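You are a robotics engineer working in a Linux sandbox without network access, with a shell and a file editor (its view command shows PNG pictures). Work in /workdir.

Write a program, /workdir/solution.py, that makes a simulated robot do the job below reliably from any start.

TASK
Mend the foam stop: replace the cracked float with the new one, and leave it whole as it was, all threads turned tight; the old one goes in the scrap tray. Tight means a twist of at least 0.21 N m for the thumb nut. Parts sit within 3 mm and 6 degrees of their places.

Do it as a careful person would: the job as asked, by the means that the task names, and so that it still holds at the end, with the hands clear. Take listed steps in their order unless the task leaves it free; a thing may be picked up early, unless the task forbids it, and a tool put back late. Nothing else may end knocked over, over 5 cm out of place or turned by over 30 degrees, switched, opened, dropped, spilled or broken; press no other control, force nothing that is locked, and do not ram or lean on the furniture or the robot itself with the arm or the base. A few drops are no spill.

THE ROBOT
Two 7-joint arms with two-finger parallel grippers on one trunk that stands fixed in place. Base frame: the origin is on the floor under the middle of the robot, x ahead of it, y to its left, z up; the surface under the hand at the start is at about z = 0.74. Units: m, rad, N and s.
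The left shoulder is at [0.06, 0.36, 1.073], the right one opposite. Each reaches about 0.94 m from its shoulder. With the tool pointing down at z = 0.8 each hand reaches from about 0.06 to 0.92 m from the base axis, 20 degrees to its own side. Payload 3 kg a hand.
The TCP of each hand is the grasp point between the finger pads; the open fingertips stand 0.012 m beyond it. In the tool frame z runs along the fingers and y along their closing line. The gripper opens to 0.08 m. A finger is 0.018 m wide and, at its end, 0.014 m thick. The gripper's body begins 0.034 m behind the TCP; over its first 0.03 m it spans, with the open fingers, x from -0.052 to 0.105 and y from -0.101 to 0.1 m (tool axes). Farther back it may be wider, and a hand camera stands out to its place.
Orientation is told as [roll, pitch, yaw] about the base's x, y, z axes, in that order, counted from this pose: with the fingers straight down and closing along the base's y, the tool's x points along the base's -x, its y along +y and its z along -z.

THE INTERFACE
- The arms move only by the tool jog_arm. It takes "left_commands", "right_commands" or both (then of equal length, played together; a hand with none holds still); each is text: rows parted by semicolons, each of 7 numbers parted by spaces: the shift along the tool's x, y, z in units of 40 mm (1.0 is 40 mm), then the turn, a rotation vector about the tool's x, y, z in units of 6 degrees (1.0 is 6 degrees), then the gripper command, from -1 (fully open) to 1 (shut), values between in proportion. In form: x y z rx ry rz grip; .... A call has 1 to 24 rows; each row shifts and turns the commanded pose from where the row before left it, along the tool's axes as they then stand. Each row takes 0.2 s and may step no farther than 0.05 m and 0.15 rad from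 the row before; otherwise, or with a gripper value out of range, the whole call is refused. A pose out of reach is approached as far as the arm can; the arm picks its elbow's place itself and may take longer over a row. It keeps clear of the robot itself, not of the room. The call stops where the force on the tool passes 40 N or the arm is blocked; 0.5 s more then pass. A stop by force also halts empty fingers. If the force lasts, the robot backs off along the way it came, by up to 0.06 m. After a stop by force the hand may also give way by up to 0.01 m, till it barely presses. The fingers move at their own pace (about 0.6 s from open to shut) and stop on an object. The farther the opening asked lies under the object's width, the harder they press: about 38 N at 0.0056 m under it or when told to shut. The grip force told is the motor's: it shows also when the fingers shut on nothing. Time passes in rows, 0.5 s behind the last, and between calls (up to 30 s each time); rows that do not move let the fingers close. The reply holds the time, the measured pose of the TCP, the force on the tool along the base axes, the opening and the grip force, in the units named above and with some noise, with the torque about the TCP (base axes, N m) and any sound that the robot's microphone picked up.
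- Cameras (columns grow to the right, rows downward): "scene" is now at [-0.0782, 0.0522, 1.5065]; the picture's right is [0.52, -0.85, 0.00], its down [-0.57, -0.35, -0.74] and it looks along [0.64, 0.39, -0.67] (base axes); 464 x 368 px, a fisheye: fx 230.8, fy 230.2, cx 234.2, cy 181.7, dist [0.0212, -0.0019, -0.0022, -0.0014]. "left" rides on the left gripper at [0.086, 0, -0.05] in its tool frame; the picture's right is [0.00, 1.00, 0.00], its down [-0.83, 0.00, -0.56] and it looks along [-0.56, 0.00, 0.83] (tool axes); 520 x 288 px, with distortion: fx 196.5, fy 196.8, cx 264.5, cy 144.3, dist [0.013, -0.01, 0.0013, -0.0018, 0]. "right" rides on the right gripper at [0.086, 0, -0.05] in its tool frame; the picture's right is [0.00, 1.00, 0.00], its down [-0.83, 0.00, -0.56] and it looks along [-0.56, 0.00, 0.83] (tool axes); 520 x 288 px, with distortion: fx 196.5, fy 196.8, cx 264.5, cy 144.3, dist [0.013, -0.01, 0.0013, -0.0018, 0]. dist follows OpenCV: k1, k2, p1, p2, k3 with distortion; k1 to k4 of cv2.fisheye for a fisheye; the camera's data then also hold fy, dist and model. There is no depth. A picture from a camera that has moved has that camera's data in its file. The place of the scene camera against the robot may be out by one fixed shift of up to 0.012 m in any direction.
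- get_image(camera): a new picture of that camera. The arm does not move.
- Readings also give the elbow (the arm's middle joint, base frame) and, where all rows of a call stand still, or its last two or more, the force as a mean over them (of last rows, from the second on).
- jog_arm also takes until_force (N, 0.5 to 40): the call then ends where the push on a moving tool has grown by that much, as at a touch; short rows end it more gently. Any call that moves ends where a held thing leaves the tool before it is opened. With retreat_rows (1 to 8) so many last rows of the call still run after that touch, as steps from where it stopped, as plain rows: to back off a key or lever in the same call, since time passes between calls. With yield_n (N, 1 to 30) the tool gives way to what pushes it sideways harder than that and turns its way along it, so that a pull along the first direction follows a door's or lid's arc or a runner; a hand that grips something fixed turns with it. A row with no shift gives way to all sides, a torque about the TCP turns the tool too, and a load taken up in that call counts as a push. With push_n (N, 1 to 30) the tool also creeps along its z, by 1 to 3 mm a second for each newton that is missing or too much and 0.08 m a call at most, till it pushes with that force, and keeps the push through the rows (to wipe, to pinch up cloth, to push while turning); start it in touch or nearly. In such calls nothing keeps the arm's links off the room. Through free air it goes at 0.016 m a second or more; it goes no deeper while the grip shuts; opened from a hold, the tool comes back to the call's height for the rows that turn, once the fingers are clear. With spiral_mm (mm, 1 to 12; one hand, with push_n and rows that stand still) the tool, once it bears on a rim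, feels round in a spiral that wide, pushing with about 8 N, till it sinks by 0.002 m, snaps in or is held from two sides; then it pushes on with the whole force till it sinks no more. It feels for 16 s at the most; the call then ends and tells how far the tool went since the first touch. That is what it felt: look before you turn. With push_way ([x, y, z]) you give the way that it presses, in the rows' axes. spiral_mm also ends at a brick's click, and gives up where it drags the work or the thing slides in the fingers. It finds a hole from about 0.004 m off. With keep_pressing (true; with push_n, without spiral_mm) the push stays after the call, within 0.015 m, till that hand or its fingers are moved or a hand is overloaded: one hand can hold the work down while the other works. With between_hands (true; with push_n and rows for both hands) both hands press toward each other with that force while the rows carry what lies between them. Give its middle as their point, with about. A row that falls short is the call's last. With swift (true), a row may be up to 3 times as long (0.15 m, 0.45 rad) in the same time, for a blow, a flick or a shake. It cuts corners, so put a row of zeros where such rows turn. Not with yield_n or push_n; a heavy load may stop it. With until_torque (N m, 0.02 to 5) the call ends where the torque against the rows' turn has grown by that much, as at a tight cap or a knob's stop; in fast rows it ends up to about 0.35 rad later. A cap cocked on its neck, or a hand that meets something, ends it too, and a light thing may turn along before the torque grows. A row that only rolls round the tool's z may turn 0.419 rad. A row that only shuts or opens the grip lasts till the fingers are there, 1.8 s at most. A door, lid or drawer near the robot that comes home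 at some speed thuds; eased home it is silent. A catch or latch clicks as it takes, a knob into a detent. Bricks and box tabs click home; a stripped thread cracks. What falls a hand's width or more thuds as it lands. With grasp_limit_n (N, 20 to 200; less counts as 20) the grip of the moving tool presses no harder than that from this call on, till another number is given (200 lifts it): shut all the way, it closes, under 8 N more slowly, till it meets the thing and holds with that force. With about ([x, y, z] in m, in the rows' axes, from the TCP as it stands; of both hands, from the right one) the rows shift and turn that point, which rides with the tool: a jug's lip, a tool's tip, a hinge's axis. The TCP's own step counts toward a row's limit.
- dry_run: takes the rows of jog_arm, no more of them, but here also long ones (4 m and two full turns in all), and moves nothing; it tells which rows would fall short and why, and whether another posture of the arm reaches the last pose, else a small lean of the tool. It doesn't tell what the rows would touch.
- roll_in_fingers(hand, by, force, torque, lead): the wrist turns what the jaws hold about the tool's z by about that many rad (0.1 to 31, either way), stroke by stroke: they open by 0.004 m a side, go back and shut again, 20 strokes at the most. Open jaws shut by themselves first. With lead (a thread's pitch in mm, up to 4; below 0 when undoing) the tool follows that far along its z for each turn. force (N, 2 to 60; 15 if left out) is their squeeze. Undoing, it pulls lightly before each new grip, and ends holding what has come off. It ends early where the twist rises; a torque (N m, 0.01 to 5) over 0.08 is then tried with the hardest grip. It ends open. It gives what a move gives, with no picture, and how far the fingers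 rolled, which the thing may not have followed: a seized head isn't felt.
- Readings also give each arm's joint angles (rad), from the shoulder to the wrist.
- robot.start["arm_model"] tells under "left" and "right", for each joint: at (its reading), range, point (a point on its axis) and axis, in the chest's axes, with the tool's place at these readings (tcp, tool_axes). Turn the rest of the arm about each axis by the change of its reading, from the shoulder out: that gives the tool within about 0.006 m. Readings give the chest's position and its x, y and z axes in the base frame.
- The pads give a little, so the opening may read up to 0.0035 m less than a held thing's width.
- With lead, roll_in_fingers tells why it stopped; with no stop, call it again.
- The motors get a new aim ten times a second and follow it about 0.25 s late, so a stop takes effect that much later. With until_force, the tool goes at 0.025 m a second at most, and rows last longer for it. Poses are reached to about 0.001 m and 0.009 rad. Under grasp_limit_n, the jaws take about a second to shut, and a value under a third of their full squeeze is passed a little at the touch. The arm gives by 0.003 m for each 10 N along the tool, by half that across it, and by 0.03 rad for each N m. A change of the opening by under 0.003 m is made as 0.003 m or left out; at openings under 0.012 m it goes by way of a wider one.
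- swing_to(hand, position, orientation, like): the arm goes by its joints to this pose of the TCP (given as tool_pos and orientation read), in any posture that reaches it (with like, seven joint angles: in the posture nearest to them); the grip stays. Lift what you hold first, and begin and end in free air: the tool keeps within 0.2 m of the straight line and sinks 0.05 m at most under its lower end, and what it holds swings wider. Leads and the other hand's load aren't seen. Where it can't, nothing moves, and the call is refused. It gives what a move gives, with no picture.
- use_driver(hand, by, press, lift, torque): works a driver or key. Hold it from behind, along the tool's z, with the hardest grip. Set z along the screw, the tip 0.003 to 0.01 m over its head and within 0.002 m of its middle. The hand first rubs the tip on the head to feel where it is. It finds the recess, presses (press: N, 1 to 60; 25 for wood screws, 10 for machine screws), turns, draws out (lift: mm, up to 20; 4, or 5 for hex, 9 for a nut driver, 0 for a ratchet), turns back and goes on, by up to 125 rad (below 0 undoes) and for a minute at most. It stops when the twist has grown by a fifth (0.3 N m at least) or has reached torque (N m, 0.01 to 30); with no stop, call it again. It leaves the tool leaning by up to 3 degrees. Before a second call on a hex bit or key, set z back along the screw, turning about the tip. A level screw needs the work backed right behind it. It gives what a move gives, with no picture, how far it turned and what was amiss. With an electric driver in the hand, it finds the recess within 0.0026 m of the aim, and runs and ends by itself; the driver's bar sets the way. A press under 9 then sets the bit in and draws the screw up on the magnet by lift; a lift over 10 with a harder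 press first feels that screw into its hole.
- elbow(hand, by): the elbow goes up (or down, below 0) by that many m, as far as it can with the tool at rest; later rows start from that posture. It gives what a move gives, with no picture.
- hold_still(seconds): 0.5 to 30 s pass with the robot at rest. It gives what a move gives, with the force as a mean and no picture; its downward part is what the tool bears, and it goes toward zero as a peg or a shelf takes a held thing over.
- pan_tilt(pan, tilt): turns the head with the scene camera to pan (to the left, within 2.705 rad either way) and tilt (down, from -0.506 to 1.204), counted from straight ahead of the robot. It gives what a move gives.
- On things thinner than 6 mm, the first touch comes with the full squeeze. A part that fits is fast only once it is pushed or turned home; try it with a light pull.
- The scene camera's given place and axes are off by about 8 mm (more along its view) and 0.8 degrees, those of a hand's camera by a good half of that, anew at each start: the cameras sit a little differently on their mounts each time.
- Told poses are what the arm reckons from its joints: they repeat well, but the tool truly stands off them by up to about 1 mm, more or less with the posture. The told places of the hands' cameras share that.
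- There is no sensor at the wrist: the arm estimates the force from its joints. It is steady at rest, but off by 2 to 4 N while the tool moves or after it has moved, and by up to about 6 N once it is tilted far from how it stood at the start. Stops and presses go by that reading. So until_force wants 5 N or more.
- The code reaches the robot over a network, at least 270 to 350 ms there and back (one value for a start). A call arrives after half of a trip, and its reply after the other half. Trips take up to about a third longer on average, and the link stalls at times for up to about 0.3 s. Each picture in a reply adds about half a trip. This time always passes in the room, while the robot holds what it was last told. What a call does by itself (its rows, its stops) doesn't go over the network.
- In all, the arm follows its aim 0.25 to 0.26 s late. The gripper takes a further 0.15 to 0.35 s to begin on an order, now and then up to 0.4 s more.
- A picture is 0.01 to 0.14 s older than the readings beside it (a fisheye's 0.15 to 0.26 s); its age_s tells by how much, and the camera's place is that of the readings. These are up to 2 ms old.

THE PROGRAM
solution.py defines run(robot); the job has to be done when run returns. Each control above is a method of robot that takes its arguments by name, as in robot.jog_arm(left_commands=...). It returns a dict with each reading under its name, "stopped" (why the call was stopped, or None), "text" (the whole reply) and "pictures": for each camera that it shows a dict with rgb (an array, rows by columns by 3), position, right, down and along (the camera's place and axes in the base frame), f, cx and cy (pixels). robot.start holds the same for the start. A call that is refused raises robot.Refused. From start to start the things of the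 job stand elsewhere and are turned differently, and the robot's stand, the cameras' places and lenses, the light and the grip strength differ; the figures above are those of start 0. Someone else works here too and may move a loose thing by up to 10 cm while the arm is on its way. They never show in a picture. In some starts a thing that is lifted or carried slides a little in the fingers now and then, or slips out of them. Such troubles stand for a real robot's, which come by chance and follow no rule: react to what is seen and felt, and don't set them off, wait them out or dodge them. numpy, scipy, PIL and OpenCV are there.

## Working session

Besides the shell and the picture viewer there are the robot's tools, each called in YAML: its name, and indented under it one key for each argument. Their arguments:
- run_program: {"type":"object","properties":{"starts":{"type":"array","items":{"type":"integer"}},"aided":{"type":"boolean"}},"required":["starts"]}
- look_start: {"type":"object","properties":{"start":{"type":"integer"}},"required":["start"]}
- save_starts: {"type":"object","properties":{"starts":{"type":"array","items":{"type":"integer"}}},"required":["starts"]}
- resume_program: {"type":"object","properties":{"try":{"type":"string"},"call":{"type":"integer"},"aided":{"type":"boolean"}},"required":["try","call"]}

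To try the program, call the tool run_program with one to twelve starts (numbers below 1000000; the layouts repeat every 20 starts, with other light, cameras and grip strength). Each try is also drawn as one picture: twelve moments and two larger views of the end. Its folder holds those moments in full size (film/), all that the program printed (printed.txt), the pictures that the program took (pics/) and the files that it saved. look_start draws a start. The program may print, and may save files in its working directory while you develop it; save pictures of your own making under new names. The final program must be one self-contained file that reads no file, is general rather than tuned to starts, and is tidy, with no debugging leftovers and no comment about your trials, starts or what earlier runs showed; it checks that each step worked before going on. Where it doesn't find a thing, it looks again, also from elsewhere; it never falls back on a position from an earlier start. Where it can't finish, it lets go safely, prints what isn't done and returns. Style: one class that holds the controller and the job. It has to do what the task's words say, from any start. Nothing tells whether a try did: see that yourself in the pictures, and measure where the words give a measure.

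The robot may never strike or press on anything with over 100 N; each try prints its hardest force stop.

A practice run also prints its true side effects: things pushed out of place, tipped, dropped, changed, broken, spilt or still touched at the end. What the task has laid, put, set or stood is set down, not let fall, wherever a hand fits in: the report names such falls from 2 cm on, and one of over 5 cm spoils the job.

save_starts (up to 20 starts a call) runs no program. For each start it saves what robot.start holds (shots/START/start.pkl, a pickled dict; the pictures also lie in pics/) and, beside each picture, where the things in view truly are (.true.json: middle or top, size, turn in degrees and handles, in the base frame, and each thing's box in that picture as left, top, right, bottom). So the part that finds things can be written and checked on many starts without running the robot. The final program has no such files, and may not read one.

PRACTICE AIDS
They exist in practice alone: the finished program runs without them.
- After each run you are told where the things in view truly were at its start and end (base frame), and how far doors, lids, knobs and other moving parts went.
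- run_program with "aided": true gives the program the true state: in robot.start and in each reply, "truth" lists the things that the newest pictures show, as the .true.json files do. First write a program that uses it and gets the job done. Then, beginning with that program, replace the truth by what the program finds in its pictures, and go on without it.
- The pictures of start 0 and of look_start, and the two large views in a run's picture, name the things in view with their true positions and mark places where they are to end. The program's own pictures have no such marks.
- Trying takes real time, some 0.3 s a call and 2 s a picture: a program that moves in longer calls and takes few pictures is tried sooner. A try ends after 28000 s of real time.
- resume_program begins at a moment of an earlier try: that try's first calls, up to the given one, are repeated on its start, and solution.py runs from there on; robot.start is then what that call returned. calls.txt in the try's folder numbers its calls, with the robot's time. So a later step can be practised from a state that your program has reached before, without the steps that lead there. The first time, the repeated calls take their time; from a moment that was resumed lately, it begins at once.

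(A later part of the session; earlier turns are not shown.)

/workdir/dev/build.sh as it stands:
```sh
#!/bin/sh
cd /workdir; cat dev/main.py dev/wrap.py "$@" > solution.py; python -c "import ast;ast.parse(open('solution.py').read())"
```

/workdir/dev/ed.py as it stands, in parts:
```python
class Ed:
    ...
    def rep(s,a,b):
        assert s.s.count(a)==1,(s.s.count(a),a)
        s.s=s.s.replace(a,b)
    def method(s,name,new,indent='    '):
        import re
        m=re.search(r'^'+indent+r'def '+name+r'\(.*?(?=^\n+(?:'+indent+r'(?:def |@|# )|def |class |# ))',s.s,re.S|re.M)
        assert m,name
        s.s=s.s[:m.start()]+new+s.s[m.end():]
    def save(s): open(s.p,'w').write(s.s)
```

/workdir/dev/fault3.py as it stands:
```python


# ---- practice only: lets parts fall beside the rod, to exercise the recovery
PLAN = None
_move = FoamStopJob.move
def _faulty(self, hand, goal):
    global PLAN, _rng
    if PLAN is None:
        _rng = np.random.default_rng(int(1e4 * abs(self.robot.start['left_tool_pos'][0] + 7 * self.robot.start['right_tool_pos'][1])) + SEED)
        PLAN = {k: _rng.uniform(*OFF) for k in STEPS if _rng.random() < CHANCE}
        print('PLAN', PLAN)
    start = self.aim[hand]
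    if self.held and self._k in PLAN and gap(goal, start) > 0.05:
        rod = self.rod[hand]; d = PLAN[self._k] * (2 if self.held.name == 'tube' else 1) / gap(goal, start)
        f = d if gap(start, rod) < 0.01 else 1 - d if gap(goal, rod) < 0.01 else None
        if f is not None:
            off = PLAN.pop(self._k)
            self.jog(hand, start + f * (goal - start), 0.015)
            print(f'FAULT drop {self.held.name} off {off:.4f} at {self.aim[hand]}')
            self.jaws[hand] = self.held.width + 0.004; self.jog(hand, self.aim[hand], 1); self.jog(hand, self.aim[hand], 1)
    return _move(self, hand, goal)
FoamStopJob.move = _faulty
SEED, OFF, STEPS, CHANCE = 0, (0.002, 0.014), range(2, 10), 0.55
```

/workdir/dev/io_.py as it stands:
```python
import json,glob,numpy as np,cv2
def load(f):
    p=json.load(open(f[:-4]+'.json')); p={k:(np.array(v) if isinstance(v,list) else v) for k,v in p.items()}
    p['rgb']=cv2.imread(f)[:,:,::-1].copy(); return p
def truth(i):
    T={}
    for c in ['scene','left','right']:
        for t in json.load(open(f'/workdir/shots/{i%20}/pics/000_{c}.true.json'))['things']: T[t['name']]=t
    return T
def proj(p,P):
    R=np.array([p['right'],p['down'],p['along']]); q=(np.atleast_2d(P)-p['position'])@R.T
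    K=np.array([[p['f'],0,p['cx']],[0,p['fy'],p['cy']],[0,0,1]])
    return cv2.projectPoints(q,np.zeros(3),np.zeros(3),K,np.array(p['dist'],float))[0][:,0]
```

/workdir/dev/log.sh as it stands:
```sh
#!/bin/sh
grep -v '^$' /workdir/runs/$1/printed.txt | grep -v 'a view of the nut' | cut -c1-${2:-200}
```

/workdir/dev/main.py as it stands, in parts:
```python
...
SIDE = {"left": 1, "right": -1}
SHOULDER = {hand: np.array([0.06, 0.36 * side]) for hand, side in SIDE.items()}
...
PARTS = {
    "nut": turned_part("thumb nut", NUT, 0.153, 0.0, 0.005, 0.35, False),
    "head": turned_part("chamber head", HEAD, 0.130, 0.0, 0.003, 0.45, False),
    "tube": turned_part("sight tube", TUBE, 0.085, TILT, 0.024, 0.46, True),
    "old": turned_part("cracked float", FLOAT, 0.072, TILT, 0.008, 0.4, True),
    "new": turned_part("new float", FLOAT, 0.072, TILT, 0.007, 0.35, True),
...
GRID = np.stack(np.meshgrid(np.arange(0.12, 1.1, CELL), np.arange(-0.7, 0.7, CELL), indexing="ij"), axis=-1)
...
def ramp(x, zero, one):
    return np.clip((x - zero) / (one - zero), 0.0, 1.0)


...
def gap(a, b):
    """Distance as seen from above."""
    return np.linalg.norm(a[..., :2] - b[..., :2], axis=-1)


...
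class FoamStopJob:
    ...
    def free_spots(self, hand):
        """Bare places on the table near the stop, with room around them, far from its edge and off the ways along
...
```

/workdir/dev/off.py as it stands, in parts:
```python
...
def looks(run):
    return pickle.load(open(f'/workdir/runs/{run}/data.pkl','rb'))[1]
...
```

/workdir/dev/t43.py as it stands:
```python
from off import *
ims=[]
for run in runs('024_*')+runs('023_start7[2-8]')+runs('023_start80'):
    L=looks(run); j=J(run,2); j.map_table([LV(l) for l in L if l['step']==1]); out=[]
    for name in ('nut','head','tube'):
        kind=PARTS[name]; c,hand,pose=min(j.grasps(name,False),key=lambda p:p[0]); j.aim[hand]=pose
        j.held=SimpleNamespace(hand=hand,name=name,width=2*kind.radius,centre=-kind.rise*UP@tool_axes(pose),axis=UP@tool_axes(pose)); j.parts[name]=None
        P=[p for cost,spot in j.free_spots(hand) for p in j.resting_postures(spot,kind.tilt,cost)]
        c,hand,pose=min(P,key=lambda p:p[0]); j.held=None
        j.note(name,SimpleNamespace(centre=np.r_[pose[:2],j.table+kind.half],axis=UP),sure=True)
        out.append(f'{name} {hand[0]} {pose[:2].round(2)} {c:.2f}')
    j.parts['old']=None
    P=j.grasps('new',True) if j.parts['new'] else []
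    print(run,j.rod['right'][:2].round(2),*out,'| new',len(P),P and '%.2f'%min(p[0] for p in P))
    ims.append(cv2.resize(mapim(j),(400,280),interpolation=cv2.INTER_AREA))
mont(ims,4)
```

View /workdir/pics/a.png

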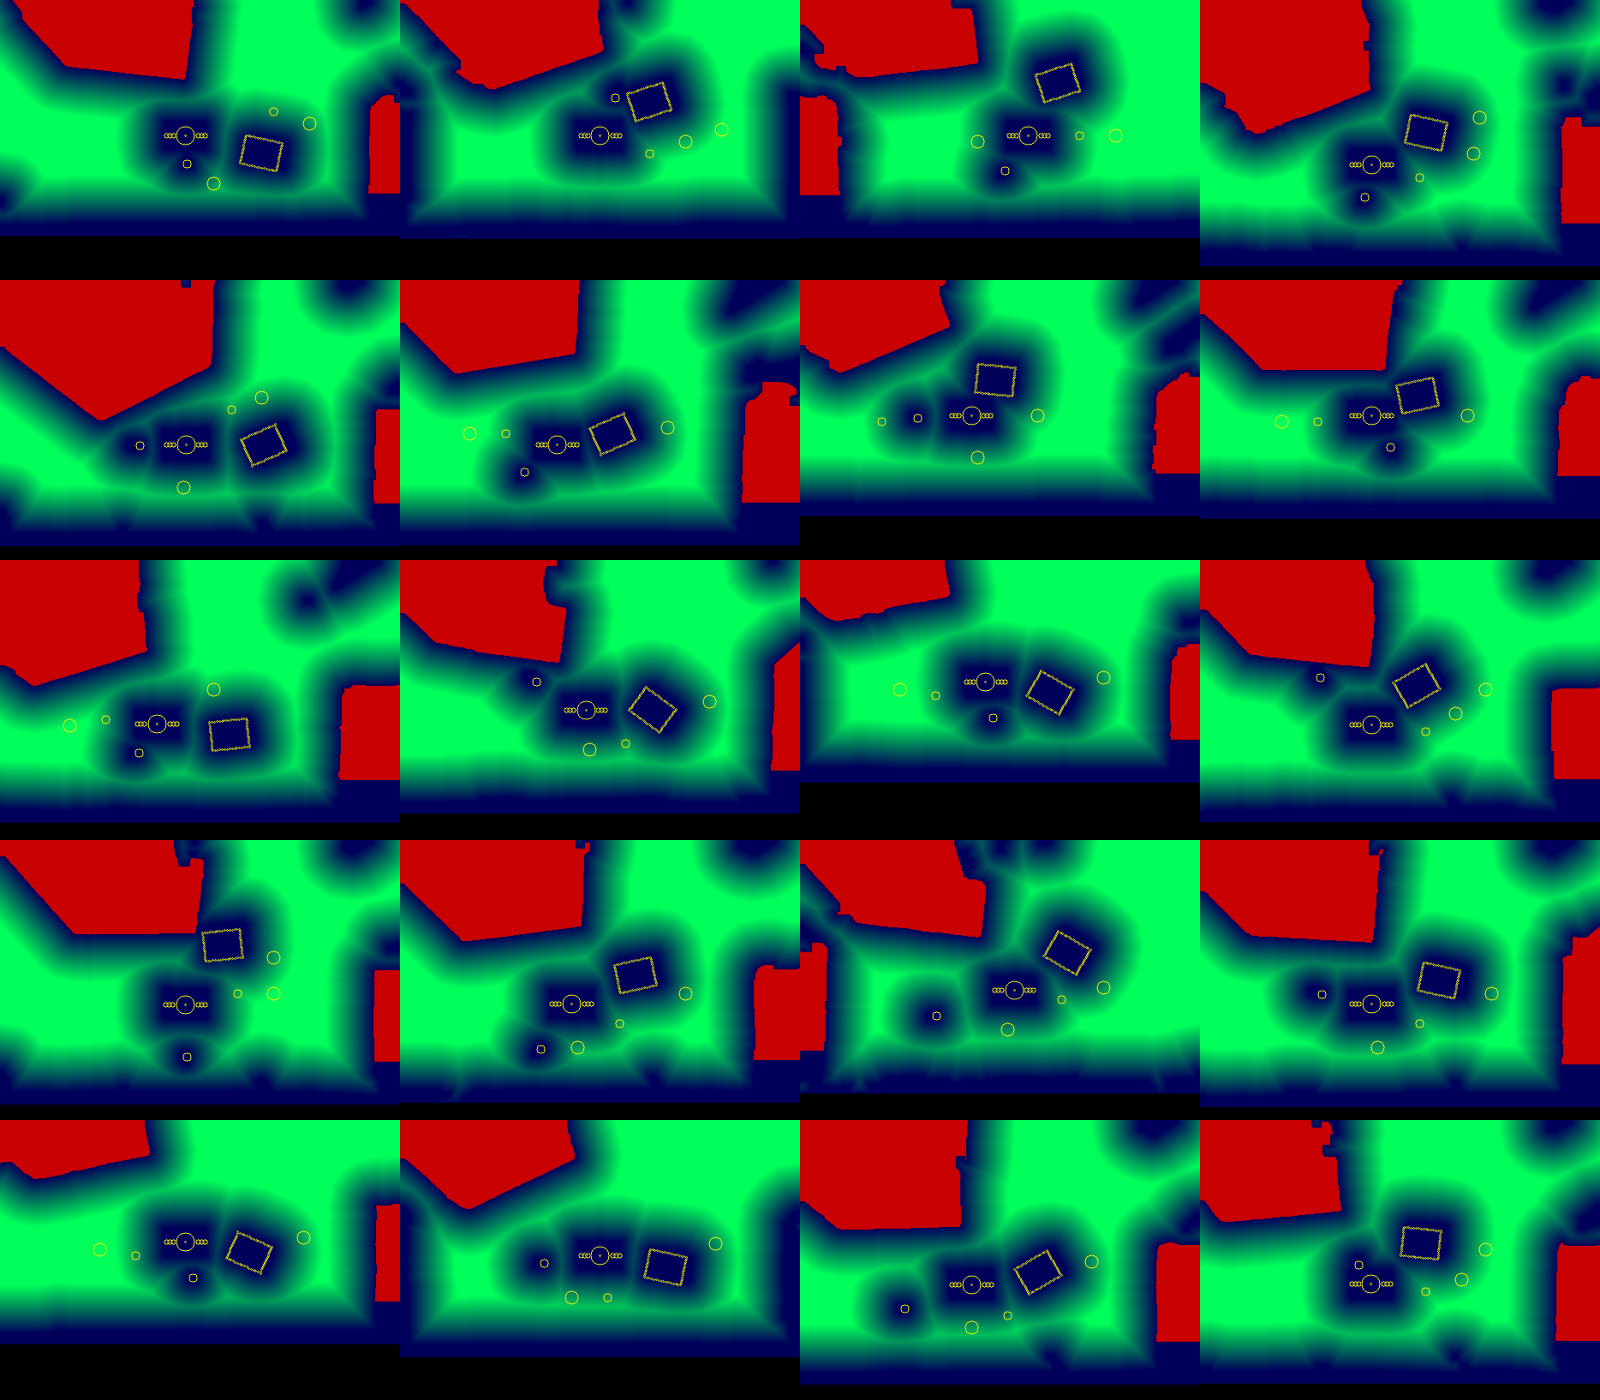

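```bash
cd /workdir/dev; cat > e12.py <<'EOF'
from ed import Ed
e=Ed()
e.method('free_spots','''    def free_spots(self, hand, name):
        """Bare places for a part, each as (cost, place), the handiest first: near the stop, with room around them,
        far from the table's edge if the part can roll, and such that nothing is carried over anything else."""
        def apart(places, things):
            return (gap(places[..., None, :], things) - things[:, 3]).min(axis=-1, initial=1)

        spots, room, edge = (a[::7, ::7] for a in (GRID, self.wood_room, self.edge_room))
        obstacles, foot, kind = self.obstacles(), self.rod[hand], PARTS[name]
        room = np.minimum(room, apart(spots, obstacles))
        crossed = apart(np.linspace(foot[:2], spots, 12), obstacles[gap(obstacles, foot) > 0.07]).min(axis=0)
        ways = np.vstack([np.linspace(foot, thing.centre, 12) for thing in (self.tray, *self.parts.values()) if thing])
        cost = (4 * gap(spots, foot) + ((gap(spots, SHOULDER[hand]) - 0.52) / 0.2) ** 2 + 4 * ramp(room, 0.11, 0.04) ** 2
                + 2.5 * (kind.half / kind.radius * ramp(edge, 0.33, 0.05)) ** 2 + 0.7 * ramp(crossed, 0.06, 0.02)
                + ramp(gap(spots[..., None, :], ways).min(axis=-1), 0.08, 0.03))
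        cost, spots = cost[room > 0.045], spots[room > 0.045]
        return [(cost[i], np.r_[spots[i], self.table]) for i in np.argsort(cost)[:30:2]]
''')
e.rep('''        postures = [posture for cost, spot in self.free_spots(held.hand)
''','''        postures = [posture for cost, spot in self.free_spots(held.hand, held.name)
''')
e.rep('''        goal = self.tray.centre if name == "old" else self.rod["right"]
        postures = []
''','''        goal = self.tray.centre if name == "old" else self.rod["right"]
        onward = {hand: ((gap(goal, SHOULDER[hand]) - 0.5) / 0.33) ** 4 if to_fit or name == "old"
                  else self.free_spots(hand, name)[0][0] for hand in SIDE}
        postures = []
''')
e.rep('''            cost = ((gap(goal, SHOULDER[hand]) - 0.5) / 0.33) ** 4 + 0.3 * (hand == "left")
''','''            cost = onward[hand] + 0.3 * (hand == "left")
''')
e.save()
EOF
cat ed.py; python e12.py; awk 'length>120{print FILENAME": "FNR": "length}' main.py; sed -i 's/free_spots(hand)/free_spots(hand,name)/' t43.py; python t43.py
```

```text
class Ed:
    def __init__(s,p='/workdir/dev/main.py'): s.p=p; s.s=open(p).read()
    def rep(s,a,b):
        assert s.s.count(a)==1,(s.s.count(a),a)
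        s.s=s.s.replace(a,b)
    def method(s,name,new,indent='    '):
        import re
        m=re.search(r'^'+indent+r'def '+name+r'\(.*?(?=^\n+(?:'+indent+r'(?:def |@|# )|def |class |# ))',s.s,re.S|re.M)
        assert m,name
        s.s=s.s[:m.start()]+new+s.s[m.end():]
    def save(s): open(s.p,'w').write(s.s)
main.py: 632: 121
024_start101 [0.62 0.05] nut l [0.6  0.25] 0.85 head l [0.5  0.18] 1.11 tube r [ 0.73 -0.17] 1.92 | new 88 0.37
024_start102 [ 0.63 -0.  ] nut r [ 0.56 -0.17] 0.90 head r [ 0.46 -0.01] 0.96 tube l [0.62 0.18] 0.97 | new 69 3.94
024_start103 [ 0.62 -0.1 ] nut r [ 0.6  -0.28] 0.84 head r [ 0.48 -0.13] 1.08 tube r [ 0.71 -0.36] 1.59 | new 133 0.03
024_start104 [0.52 0.1 ] nut r [ 0.48 -0.09] 0.95 head r [ 0.37 -0.01] 1.08 tube l [0.52 0.29] 1.10 | new 104 0.07
024_start105 [0.52 0.05] nut r [0.37 0.01] 1.12 head r [0.37 0.14] 1.11 tube r [ 0.67 -0.15] 1.66 | new 140 0.19
024_start106 [0.52 0.15] nut l [0.56 0.33] 0.79 head r [0.37 0.1 ] 0.98 tube l [0.67 0.25] 1.78 | new 144 0.26
024_start107 [0.63 0.1 ] nut l [0.48 0.06] 1.10 head l [0.5  0.25] 1.09 tube r [ 0.62 -0.13] 1.25 | new 149 0.65
024_start108 [0.62 0.1 ] nut l [0.6  0.29] 0.80 head l [0.48 0.16] 1.12 tube r [ 0.54 -0.09] 1.95 | new 68 0.64
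024_start109 [0.53 0.15] nut l [0.56 0.33] 0.84 head r [0.37 0.06] 1.00 tube r [ 0.65 -0.03] 1.51 | new 106 0.18
024_start110 [0.58 0.05] nut r [0.41 0.04] 1.04 head r [ 0.44 -0.09] 1.11 tube l [0.56 0.27] 1.01 | new 24 5.58
024_start116 [0.67 0.05] nut l [0.6  0.22] 0.92 head l [0.52 0.14] 1.14 tube l [0.69 0.31] 1.47 | new 116 0.43
024_start119 [0.52 0.1 ] nut r [ 0.5  -0.11] 0.97 head r [0.37 0.08] 0.96 tube l [0.54 0.29] 0.94 | new 16 5.83
023_start72 [0.52 0.05] nut r [ 0.54 -0.13] 0.79 head l [0.56 0.25] 0.83 tube r [ 0.62 -0.24] 1.88 | new 162 0.02
023_start73 [0.53 0.1 ] nut r [ 0.46 -0.07] 1.03 head r [0.37 0.06] 0.93 tube l [0.54 0.29] 0.90 | new 161 0.10
023_start74 [ 0.58 -0.05] nut r [ 0.52 -0.24] 0.95 head r [ 0.41 -0.01] 0.92 tube r [ 0.58 -0.38] 1.70 | new 168 0.17
023_start75 [0.53 0.1 ] nut r [ 0.46 -0.09] 1.00 head r [0.37 0.08] 0.91 tube r [ 0.5  -0.32] 2.47 | new 147 0.48
023_start76 [0.67 0.05] nut l [0.6  0.22] 0.92 head l [0.52 0.14] 1.02 tube l [0.69 0.31] 1.45 | new 115 0.43
023_start77 [ 0.63 -0.  ] nut r [ 0.48 -0.03] 1.08 head r [0.48 0.1 ] 1.24 tube r [ 0.75 -0.24] 2.01 | new 161 0.49
023_start78 [0.52 0.1 ] nut l [0.56 0.29] 0.88 head r [0.37 0.08] 0.94 tube r [ 0.71 -0.07] 2.17 | new 165 0.34
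023_start80 [0.53 0.1 ] nut r [ 0.5  -0.09] 0.85 head r [0.37 0.08] 0.95 tube l [0.54 0.29] 1.13 | new 73 1.08
```

View /workdir/pics/a.png

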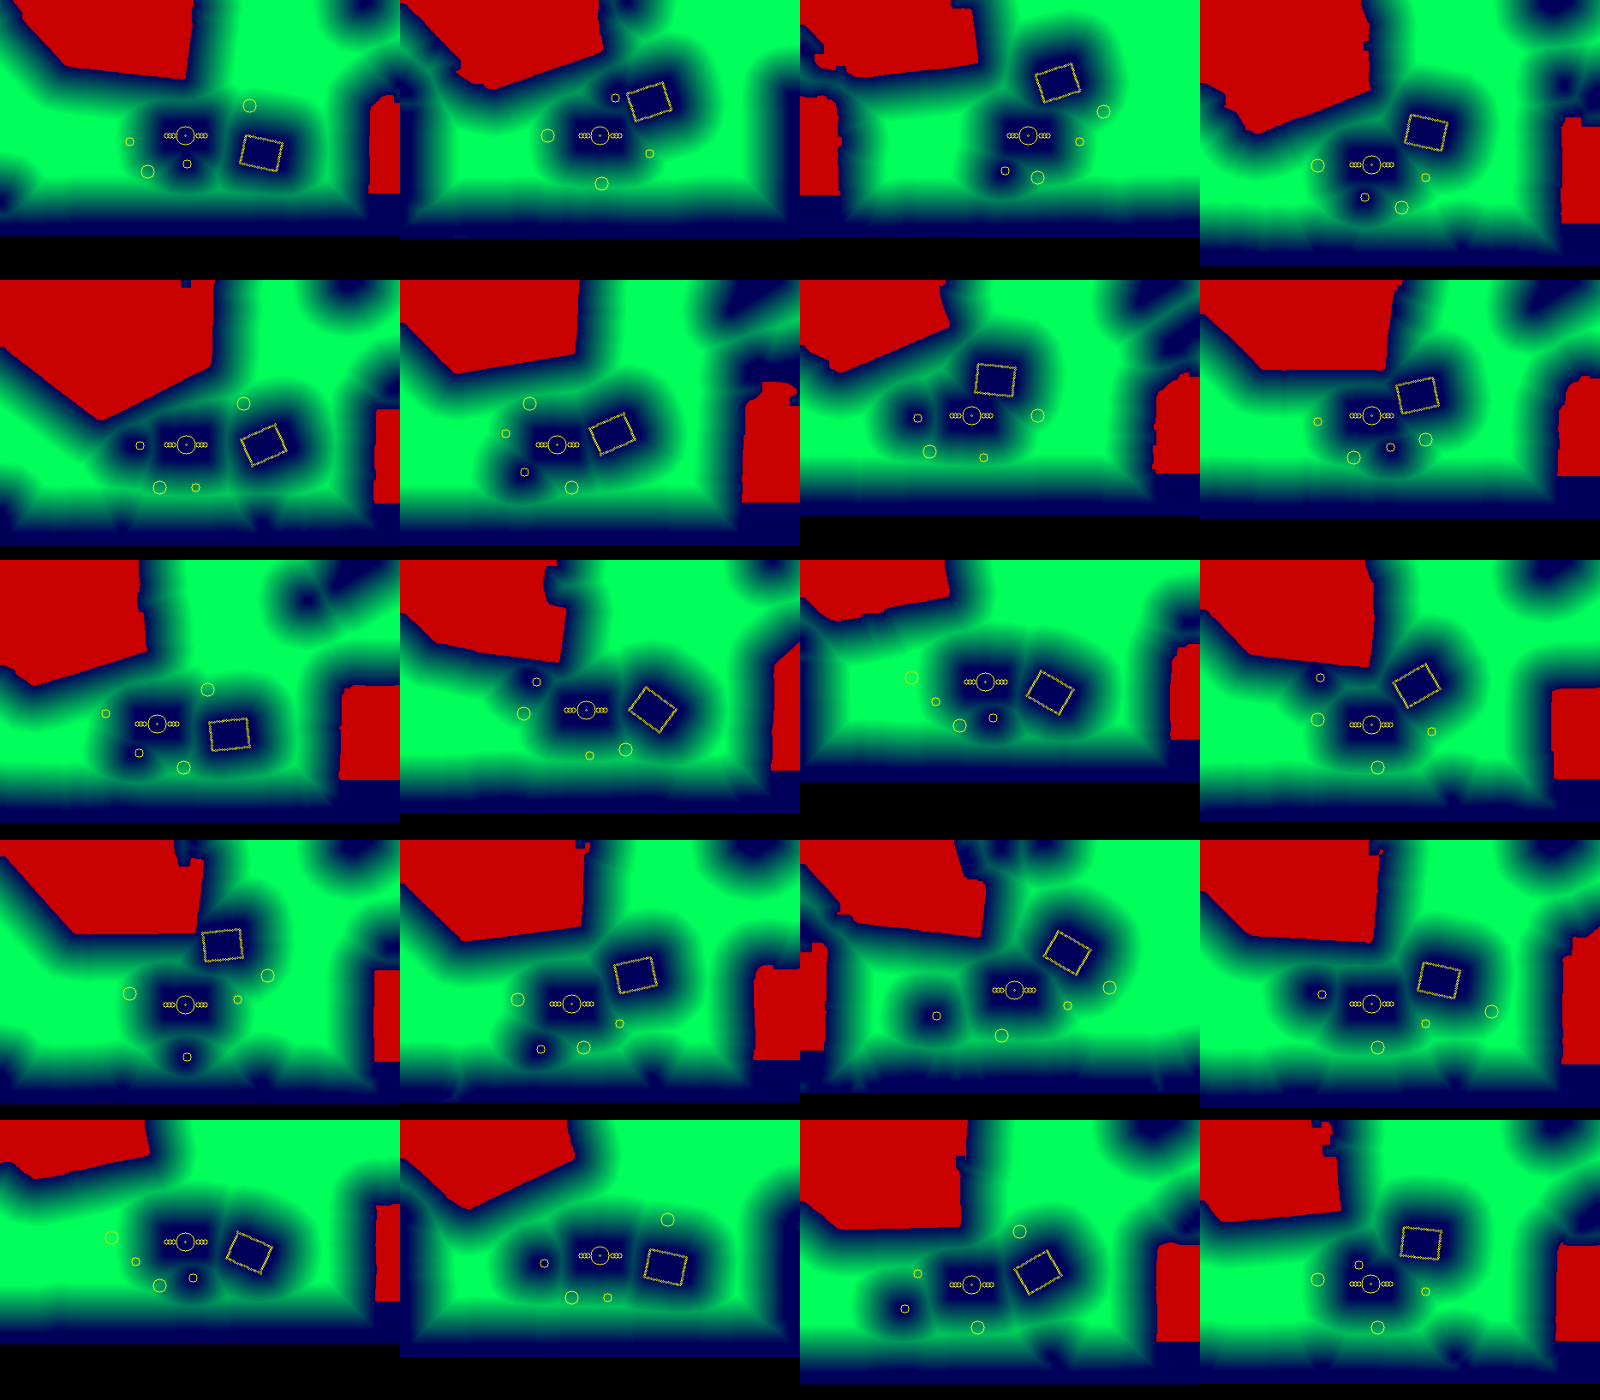

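```bash
cd /workdir/dev; cat > e13.py <<'EOF'
from ed import Ed
e=Ed()
e.rep('''        cost = (4 * gap(spots, foot) + ((gap(spots, SHOULDER[hand]) - 0.52) / 0.2) ** 2 + 4 * ramp(room, 0.11, 0.04) ** 2
                + 2.5 * (kind.half / kind.radius * ramp(edge, 0.33, 0.05)) ** 2 + 0.7 * ramp(crossed, 0.06, 0.02)
                + ramp(gap(spots[..., None, :], ways).min(axis=-1), 0.08, 0.03))
''','''        cost = (4 * gap(spots, foot) + ((gap(spots, SHOULDER[hand]) - 0.52) / 0.2) ** 2
                + 4 * ramp(room, 0.11, 0.04) ** 2 + 2.5 * (kind.half / kind.radius * ramp(edge, 0.33, 0.05)) ** 2
                + 0.7 * ramp(crossed, 0.06, 0.02) + ramp(gap(spots[..., None, :], ways).min(axis=-1), 0.08, 0.03))
        if self.parts["new"] and name != "new":
            cost += 45 * kind.half * ramp(gap(spots, self.parts["new"].centre), 0.23, 0.14)
''')
e.rep('''        """Bare places for a part, each as (cost, place), the handiest first: near the stop, with room around them,
        far from the table's edge if the part can roll, and such that nothing is carried over anything else."""
''','''        """Bare places for a part, each as (cost, place), the handiest first: near the stop, with room around them,
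        far from the table's edge if the part can roll, such that nothing is carried over anything else, and
        leaving room for the hand that fetches the new float."""
''')
e.save()
EOF
python e13.py; awk 'length>120{print FILENAME": "FNR": "length}' main.py; python t43.py; cp main.py main_034.py; ./build.sh dev/fault3.py
```

```text
024_start101 [0.62 0.05] nut l [0.62 0.25] 0.91 head l [0.5  0.27] 1.38 tube r [ 0.73 -0.17] 1.92 | new 90 0.17
024_start102 [ 0.63 -0.  ] nut r [ 0.56 -0.17] 0.90 head r [ 0.46 -0.01] 0.96 tube l [0.62 0.18] 0.97 | new 69 3.94
024_start103 [ 0.62 -0.1 ] nut r [ 0.6  -0.28] 0.84 head r [ 0.5  -0.24] 1.28 tube r [ 0.71 -0.36] 1.59 | new 136 0.03
024_start104 [0.52 0.1 ] nut r [ 0.48 -0.09] 0.98 head l [0.56 0.29] 0.92 tube r [ 0.54 -0.26] 1.93 | new 107 0.07
024_start105 [0.52 0.05] nut r [0.37 0.01] 1.12 head r [ 0.65 -0.11] 1.31 tube r [ 0.67 -0.38] 2.63 | new 140 0.19
024_start106 [0.52 0.15] nut l [0.65 0.31] 1.01 head r [0.37 0.04] 1.03 tube l [0.58 0.43] 1.23 | new 144 0.26
024_start107 [0.63 0.1 ] nut l [0.48 0.06] 1.10 head r [ 0.56 -0.09] 0.96 tube r [ 0.65 -0.2 ] 1.62 | new 155 0.65
024_start108 [0.62 0.1 ] nut l [0.6  0.29] 0.80 head l [0.5  0.25] 1.33 tube r [ 0.6  -0.24] 2.29 | new 112 0.26
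024_start109 [0.53 0.15] nut l [0.6  0.33] 1.02 head l [0.52 0.43] 1.25 tube r [ 0.65 -0.03] 1.51 | new 106 0.18
024_start110 [0.58 0.05] nut r [0.41 0.04] 1.04 head r [ 0.44 -0.09] 1.11 tube r [ 0.75 -0.13] 2.35 | new 52 0.78
024_start116 [0.67 0.05] nut l [0.62 0.25] 0.96 head l [0.5  0.25] 1.53 tube l [0.71 0.33] 1.71 | new 118 0.31
024_start119 [0.52 0.1 ] nut r [ 0.5  -0.11] 0.97 head r [0.37 0.08] 0.96 tube r [ 0.56 -0.22] 1.80 | new 29 1.37
023_start72 [0.52 0.05] nut r [ 0.54 -0.13] 0.79 head l [0.56 0.25] 0.83 tube r [ 0.62 -0.24] 1.88 | new 162 0.02
023_start73 [0.53 0.1 ] nut r [ 0.46 -0.07] 1.03 head l [0.58 0.29] 0.83 tube r [ 0.52 -0.28] 2.19 | new 163 0.10
023_start74 [ 0.58 -0.05] nut r [ 0.52 -0.24] 0.95 head r [ 0.41 -0.01] 0.92 tube r [ 0.58 -0.38] 1.70 | new 168 0.17
023_start75 [0.53 0.1 ] nut r [ 0.46 -0.09] 1.00 head r [0.37 0.08] 0.91 tube r [ 0.5  -0.32] 2.47 | new 147 0.48
023_start76 [0.67 0.05] nut l [0.62 0.25] 0.94 head l [0.5  0.25] 1.51 tube l [0.71 0.33] 1.70 | new 117 0.31
023_start77 [ 0.63 -0.  ] nut r [ 0.48 -0.03] 1.08 head r [0.41 0.08] 1.54 tube r [ 0.75 -0.24] 2.01 | new 161 0.44
023_start78 [0.52 0.1 ] nut r [0.37 0.08] 1.07 head r [ 0.39 -0.05] 1.14 tube r [ 0.71 -0.07] 2.17 | new 168 0.30
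023_start80 [0.53 0.1 ] nut r [ 0.5  -0.09] 0.85 head r [0.37 0.08] 0.95 tube l [0.54 0.37] 1.36 | new 79 1.00
```

run_program:
  starts: [124,125,126,127,130,132]
  aided: true

```text
start 124: the program ran to its end; ended at 507 s after 211 calls; force stops 0; side effects: fob knob on the floor; picture: runs/034_start124/film.png
truly, at the start (base frame, m): new float middle [0.406, 0.124, 0.759], turned 106.0 degrees; sight tube middle [0.525, 0.1, 0.825], turned -90.0 degrees; chamber head middle [0.525, 0.1, 0.87], turned -90.0 degrees; thumb nut middle [0.525, 0.1, 0.893], turned -90.0 degrees; cracked float middle [0.525, 0.1, 0.812], turned -90.0 degrees; fob scrap top [0.636, -0.088, 0.744], turned -102.0 degrees; leaflet middle [0.789, 0.335, 0.873], turned -69.0 degrees; scrap tray middle [0.636, -0.088, 0.754], turned -102.0 degrees
truly, at the end (base frame, m): new float middle [0.406, 0.124, 0.759], turned 106.0 degrees; sight tube middle [0.525, 0.1, 0.825], turned -90.0 degrees; chamber head middle [0.525, 0.1, 0.87], turned -90.0 degrees; thumb nut middle [0.043, -0.857, 0.01], turned 144.0 degrees; cracked float middle [0.525, 0.1, 0.812], turned -90.0 degrees; fob scrap top [0.636, -0.088, 0.744], turned -102.0 degrees

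start 125: the program ran to its end; ended at 668 s after 291 calls; force stops 0; side effects: fob worn on the floor; fob worn was dropped, not set down; picture: runs/034_start125/film.png
truly, at the start (base frame, m): new float middle [0.521, 0.212, 0.759], turned -112.0 degrees; sight tube middle [0.525, 0.05, 0.825], turned -90.0 degrees; chamber head middle [0.525, 0.05, 0.87], turned -90.0 degrees; thumb nut middle [0.525, 0.05, 0.893], turned -90.0 degrees; cracked float middle [0.525, 0.05, 0.812], turned -90.0 degrees; fob scrap top [0.523, -0.219, 0.744], turned -68.0 degrees; leaflet middle [0.786, 0.192, 0.873], turned -63.0 degrees; scrap tray middle [0.523, -0.219, 0.754], turned -68.0 degrees
truly, at the end (base frame, m): new float middle [0.521, 0.212, 0.759], turned -112.0 degrees; sight tube middle [0.664, -0.363, 0.78], turned -123.0 degrees; chamber head middle [0.644, -0.112, 0.753], turned -139.0 degrees; thumb nut middle [0.372, 0.034, 0.75], turned -94.0 degrees; cracked float middle [-0.365, -1.025, 0.017], turned -156.0 degrees; fob scrap top [0.523, -0.219, 0.744], turned -68.0 degrees

start 126: the program ran to its end; ended at 603 s after 255 calls; force stops 0; side effects: fob head on the floor; picture: runs/034_start126/film.png
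truly, at the start (base frame, m): new float middle [0.427, 0.257, 0.759], turned -119.0 degrees; sight tube middle [0.525, 0.15, 0.825], turned -90.0 degrees; chamber head middle [0.525, 0.15, 0.87], turned -90.0 degrees; thumb nut middle [0.525, 0.15, 0.893], turned -90.0 degrees; cracked float middle [0.525, 0.15, 0.812], turned -90.0 degrees; fob scrap top [0.561, -0.041, 0.744], turned -64.0 degrees; scrap tray middle [0.561, -0.041, 0.754], turned -64.0 degrees
truly, at the end (base frame, m): new float middle [0.427, 0.257, 0.759], turned -119.0 degrees; sight tube middle [0.525, 0.15, 0.825], turned -90.0 degrees; thumb nut middle [0.643, 0.31, 0.75], turned 57.0 degrees; cracked float middle [0.525, 0.15, 0.812], turned -90.0 degrees; fob scrap top [0.561, -0.041, 0.744], turned -64.0 degrees

start 127: the program ran to its end; ended at 553 s after 226 calls; force stops 0; side effects: none; picture: runs/034_start127/film.png
truly, at the start (base frame, m): new float middle [0.619, 0.286, 0.759], turned -152.0 degrees; sight tube middle [0.625, 0.1, 0.825], turned -90.0 degrees; chamber head middle [0.625, 0.1, 0.87], turned -90.0 degrees; thumb nut middle [0.625, 0.1, 0.893], turned -90.0 degrees; cracked float middle [0.625, 0.1, 0.812], turned -90.0 degrees; fob scrap top [0.747, 0.016, 0.744], turned -97.0 degrees
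truly, at the end (base frame, m): new float middle [0.619, 0.286, 0.759], turned -152.0 degrees; sight tube middle [0.625, 0.1, 0.825], turned -90.0 degrees; chamber head middle [0.625, 0.1, 0.87], turned -90.0 degrees; thumb nut middle [0.164, 0.019, 0.062], turned -20.0 degrees; cracked float middle [0.625, 0.1, 0.812], turned -90.0 degrees; fob scrap top [0.747, 0.016, 0.744], turned -97.0 degrees

start 130: the program ran to its end; ended at 682 s after 290 calls; force stops 0; side effects: fob worn on the floor; fob worn was dropped, not set down; picture: runs/034_start130/film.png
truly, at the start (base frame, m): new float middle [0.675, 0.224, 0.759], turned 122.0 degrees; sight tube middle [0.575, 0.05, 0.825], turned -90.0 degrees; chamber head middle [0.575, 0.05, 0.87], turned -90.0 degrees; thumb nut middle [0.575, 0.05, 0.893], turned -90.0 degrees; cracked float middle [0.575, 0.05, 0.812], turned -90.0 degrees; fob scrap top [0.577, -0.184, 0.744], turned -124.0 degrees; scrap tray middle [0.577, -0.184, 0.754], turned -124.0 degrees
truly, at the end (base frame, m): new float middle [0.675, 0.224, 0.759], turned 122.0 degrees; sight tube middle [0.772, -0.196, 0.78], turned -93.0 degrees; chamber head middle [0.435, -0.091, 0.753], turned -93.0 degrees; thumb nut middle [0.414, 0.035, 0.75], turned -72.0 degrees; fob scrap top [0.577, -0.184, 0.744], turned -124.0 degrees

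start 132: the program ran to its end; ended at 656 s after 271 calls; force stops 0; side effects: none; picture: runs/034_start132/film.png
truly, at the start (base frame, m): new float middle [0.344, 0.049, 0.759], turned 46.0 degrees; sight tube middle [0.525, 0.05, 0.825], turned -90.0 degrees; chamber head middle [0.525, 0.05, 0.87], turned -90.0 degrees; thumb nut middle [0.525, 0.05, 0.893], turned -90.0 degrees; cracked float middle [0.525, 0.05, 0.812], turned -90.0 degrees; fob scrap top [0.73, -0.081, 0.744], turned -86.0 degrees; leaflet middle [0.862, 0.226, 0.873], turned -90.0 degrees; scrap tray middle [0.73, -0.081, 0.754], turned -86.0 degrees
truly, at the end (base frame, m): new float middle [0.344, 0.049, 0.759], turned 46.0 degrees; sight tube middle [0.525, 0.051, 0.825], turned -90.0 degrees; thumb nut middle [0.562, 0.246, 0.75], turned 48.0 degrees; cracked float middle [0.525, 0.05, 0.812], turned -90.0 degrees; fob scrap top [0.73, -0.081, 0.744], turned -86.0 degrees
```

```bash
cd /workdir/dev; for r in ../runs/034_*; do echo "== $r"; grep -E 'FAULT|Trying|Stopped|mended|Error|nip_up|afresh' $r/printed.txt | cut -c1-170; done
```

```text
== ../runs/034_start124
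FAULT drop nut off 0.0099 at [0.5223 0.0905 0.9373 0.     0.0035 4.4387]
Trying again: the thumb nut has slipped out of the fingers.
Stopped: the thumb nut is nowhere to be seen. Not done: taking off the nut, taking off the head, taking off the tube, scrapping the cracked float, fitting the new float, 
== ../runs/034_start125
Trying again: the sight tube has slipped out of the fingers.
Trying again: the cracked float has slipped out of the fingers.
FAULT drop old off 0.0064 at [0.521  0.0444 0.9509 0.0029 0.8708 1.7865]
Trying again: the cracked float has slipped out of the fingers.
Stopped: the cracked float is nowhere to be seen. Not done: scrapping the cracked float, fitting the new float, refitting the tube, refitting the head, refitting the nut,
== ../runs/034_start126
FAULT drop nut off 0.0101 at [ 0.5288  0.1597  0.937   0.0019 -0.0051  1.2797]
Trying again: the thumb nut has slipped out of the fingers.
FAULT drop head off 0.0077 at [ 0.5188  0.1451  0.9379  0.0006 -0.0006  0.5727]
Trying again: the chamber head has slipped out of the fingers.
Stopped: the chamber head is nowhere to be seen. Not done: taking off the head, taking off the tube, scrapping the cracked float, fitting the new float, refitting the tub
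== ../runs/034_start127
FAULT drop nut off 0.0125 at [ 0.6127  0.0985  0.937   0.006  -0.006   1.6692]
Trying again: the thumb nut has slipped out of the fingers.
Stopped: the thumb nut is nowhere to be seen. Not done: taking off the nut, taking off the head, taking off the tube, scrapping the cracked float, fitting the new float, 
== ../runs/034_start130
FAULT drop tube off 0.0036 at [0.5796 0.0439 0.9841 0.0024 0.8741 2.5024]
Trying again: the sight tube has slipped out of the fingers.
FAULT drop old off 0.0051 at [ 0.5701  0.0461  0.9502 -0.0025  0.8704  2.4996]
Trying again: the cracked float has slipped out of the fingers.
Stopped: the cracked float is nowhere to be seen. Not done: scrapping the cracked float, fitting the new float, refitting the tube, refitting the head, refitting the nut,
== ../runs/034_start132
FAULT drop nut off 0.0064 at [0.5255 0.0438 0.9369 0.0029 0.0049 4.4241]
Trying again: the thumb nut has slipped out of the fingers.
FAULT drop head off 0.0079 at [ 0.5249  0.0429  0.9369 -0.0024  0.0009  0.4603]
Trying again: the chamber head has slipped out of the fingers.
Stopped: the chamber head is nowhere to be seen. Not done: taking off the head, taking off the tube, scrapping the cracked float, fitting the new float, refitting the tub
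```

View /workdir/runs/034_start132/film.png

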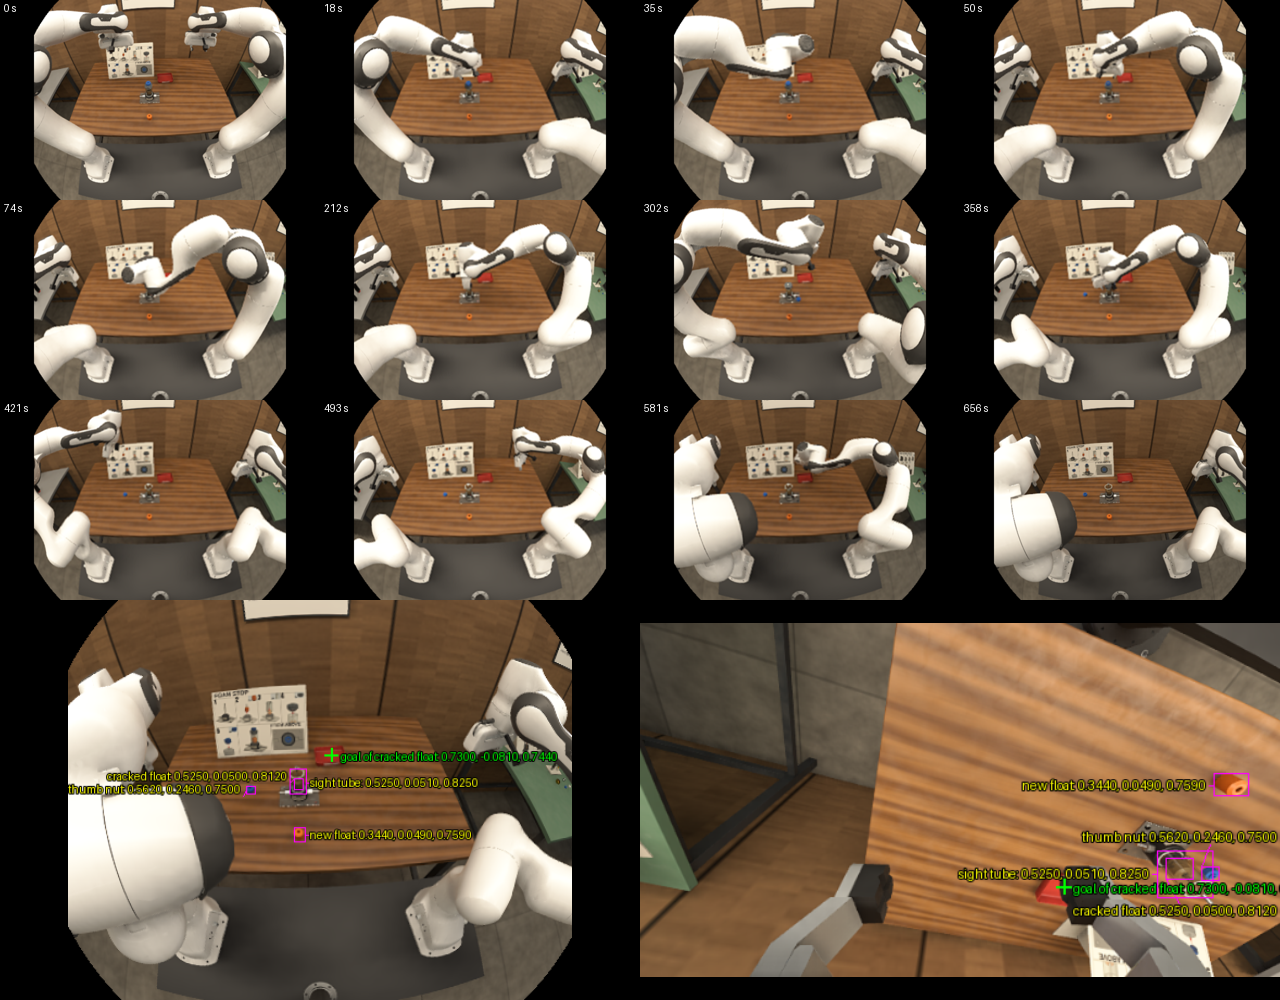

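```bash
cd /workdir/dev; python - <<'EOF'
from off import *
L=looks('034_start132')
last=None
for l in L:
    t=l['truth'].get('head')
    if t and t['centre']!=last: print(l['n'],t); last=t['centre']
EOF
./log.sh 034_start125 190 | sed -n '/=== step 4/,/FAULT/p' | grep -v 'place to look'
```

```text
2 {'name': 'chamber head', 'centre': [0.525, 0.05, 0.87], 'size': [0.054, 0.054, 0.026], 'yaw': -90.0, 'tilt': 0, 'foot_top_z': [0.857, 0.883]}
102 {'name': 'chamber head', 'centre': [0.525, 0.049, 0.935], 'size': [0.054, 0.054, 0.026], 'yaw': -90.0, 'tilt': 0, 'foot_top_z': [0.922, 0.948]}
112 {'name': 'chamber head', 'centre': [0.149, -0.094, 0.059], 'size': [0.054, 0.054, 0.026], 'yaw': 126.0, 'tilt': 0, 'foot_top_z': [0.046, 0.072]}
=== step 4 at call 83
[83 t=328] pick tube False
[84 t=328]   choose the sight tube: right [0.5257 0.0499 0.8487 0.     0.87   2.2925] cost [3.45] of 42
[88 t=340]   lower right: by 0.1079 touched False z 0.8490 F [-1.5, -0.1, -2.3]
[89 t=342]   close_jaws right: 0.0476 -> 0.0506 19.3 N
   [90 t=344] jog_arm stopped: stopped in row 6 (right hand): the held thing left the tool; the commanded pose is now the measured one
Trying again: the sight tube has slipped out of the fingers.
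[90 t=344] recover 
[93 t=350] search sight tube
[97 t=353] pick tube False
[98 t=353]   choose the sight tube: right [0.5257 0.0502 0.8488 0.     0.87   2.8166] cost [4.42] of 42
[101 t=359]   confirm right tube: sc 0.63 [0.5262 0.0502 0.8251] ax [0. 0. 1.] sure True err(mm) [1.2 0.2 0.1] tilt 0 yaw -66.0
[103 t=367]   lower right: by 0.1073 touched False z 0.8493 F [-2.4, 0.0, -2.8]
[104 t=367]   confirm right tube: sc 0.45 [0.526  0.0493 0.8247] ax [0. 0. 1.] sure True err(mm) [ 1.  -0.7 -0.3] tilt 0 yaw -66.0
[105 t=370]   close_jaws right: 0.0476 -> 0.0506 19.6 N
[107 t=373]   inspect : tube sc 0.61 0.62 c [-18.8675   0.      16.9124] ax [ 0.765  -0.     -0.6441] err(mm) [ 1.  -0.  -0.6] tilt 0 yaw -66.0
[107 t=373] put_aside 
[108 t=373]   choose a free place for the sight tube: right [ 0.6658 -0.3633  0.8052  0.      0.87    1.826 ] cost [2.57] of 283
[112 t=386]   inspect : tube sc 0.73 0.8 c [-19.0935  -0.      17.2674] ax [ 0.765  -0.     -0.6441] err(mm) [ 1.  -0.6  0.1] tilt 0 yaw -123.0
[113 t=390]   lower right: by 0.0482 touched True z 0.8050 F [-2.6, -0.2, -1.8]
[114 t=390]   inspect : tube sc 0.8 0.8 c [-18.7482  -0.      16.9914] ax [ 0.765  -0.     -0.6441] err(mm) [ 0.4 -1.  -0.3] tilt 0 yaw -123.0
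[114 t=390] release 
[117 t=395]   confirm right tube: sc 0.79 [ 0.665  -0.3636  0.7802] ax [0. 0. 1.] sure True err(mm) [ 1.  -0.6  0.2] tilt 0 yaw -123.0
=== step 5 at call 117
[117 t=395] pick old False
[118 t=395]   choose the cracked float: right [0.5257 0.0499 0.8197 0.     0.87   2.8161] cost [1.99] of 42
[123 t=410]   lower right: by 0.1368 touched False z 0.8196 F [-2.3, 0.7, -2.0]
[124 t=411]   close_jaws right: 0.0310 -> 0.033 19.4 N
   [125 t=412] jog_arm stopped: stopped in row 4 (right hand): the held thing left the tool; the commanded pose is now the measured one
Trying again: the cracked float has slipped out of the fingers.
[125 t=412] recover 
[128 t=419] search cracked float
[132 t=423] pick old False
[133 t=423]   choose the cracked float: right [0.5243 0.0495 0.8198 0.     0.87   1.7699] cost [3.26] of 42
[136 t=429]   confirm right old: sc 0.67 [0.5254 0.0492 0.8127] ax [0. 0. 1.] sure True err(mm) [1.4 0.2 0.7] tilt 0 yaw -90.0
[139 t=438]   lower right: by 0.1356 touched False z 0.8208 F [-1.9, 0.4, -1.4]
[140 t=438]   confirm right old: sc 0.59 [0.5247 0.0489 0.8109] ax [0. 0. 1.] sure True err(mm) [ 0.7 -0.1 -1.1] tilt 0 yaw -90.0
[141 t=441]   close_jaws right: 0.0310 -> 0.0328 19.7 N
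[143 t=444]   inspect : old sc 0.72 0.71 c [-8.6994 -0.      7.2275] ax [ 0.7624  0.     -0.6471] err(mm) [ 0.5 -0.5 -1.5] tilt 0 yaw -91.0
[143 t=444] put_in_tray 
[143 t=444] search scrap tray
FAULT drop old off 0.0064 at [0.521  0.0444 0.9509 0.0029 0.8708 1.7865]
```

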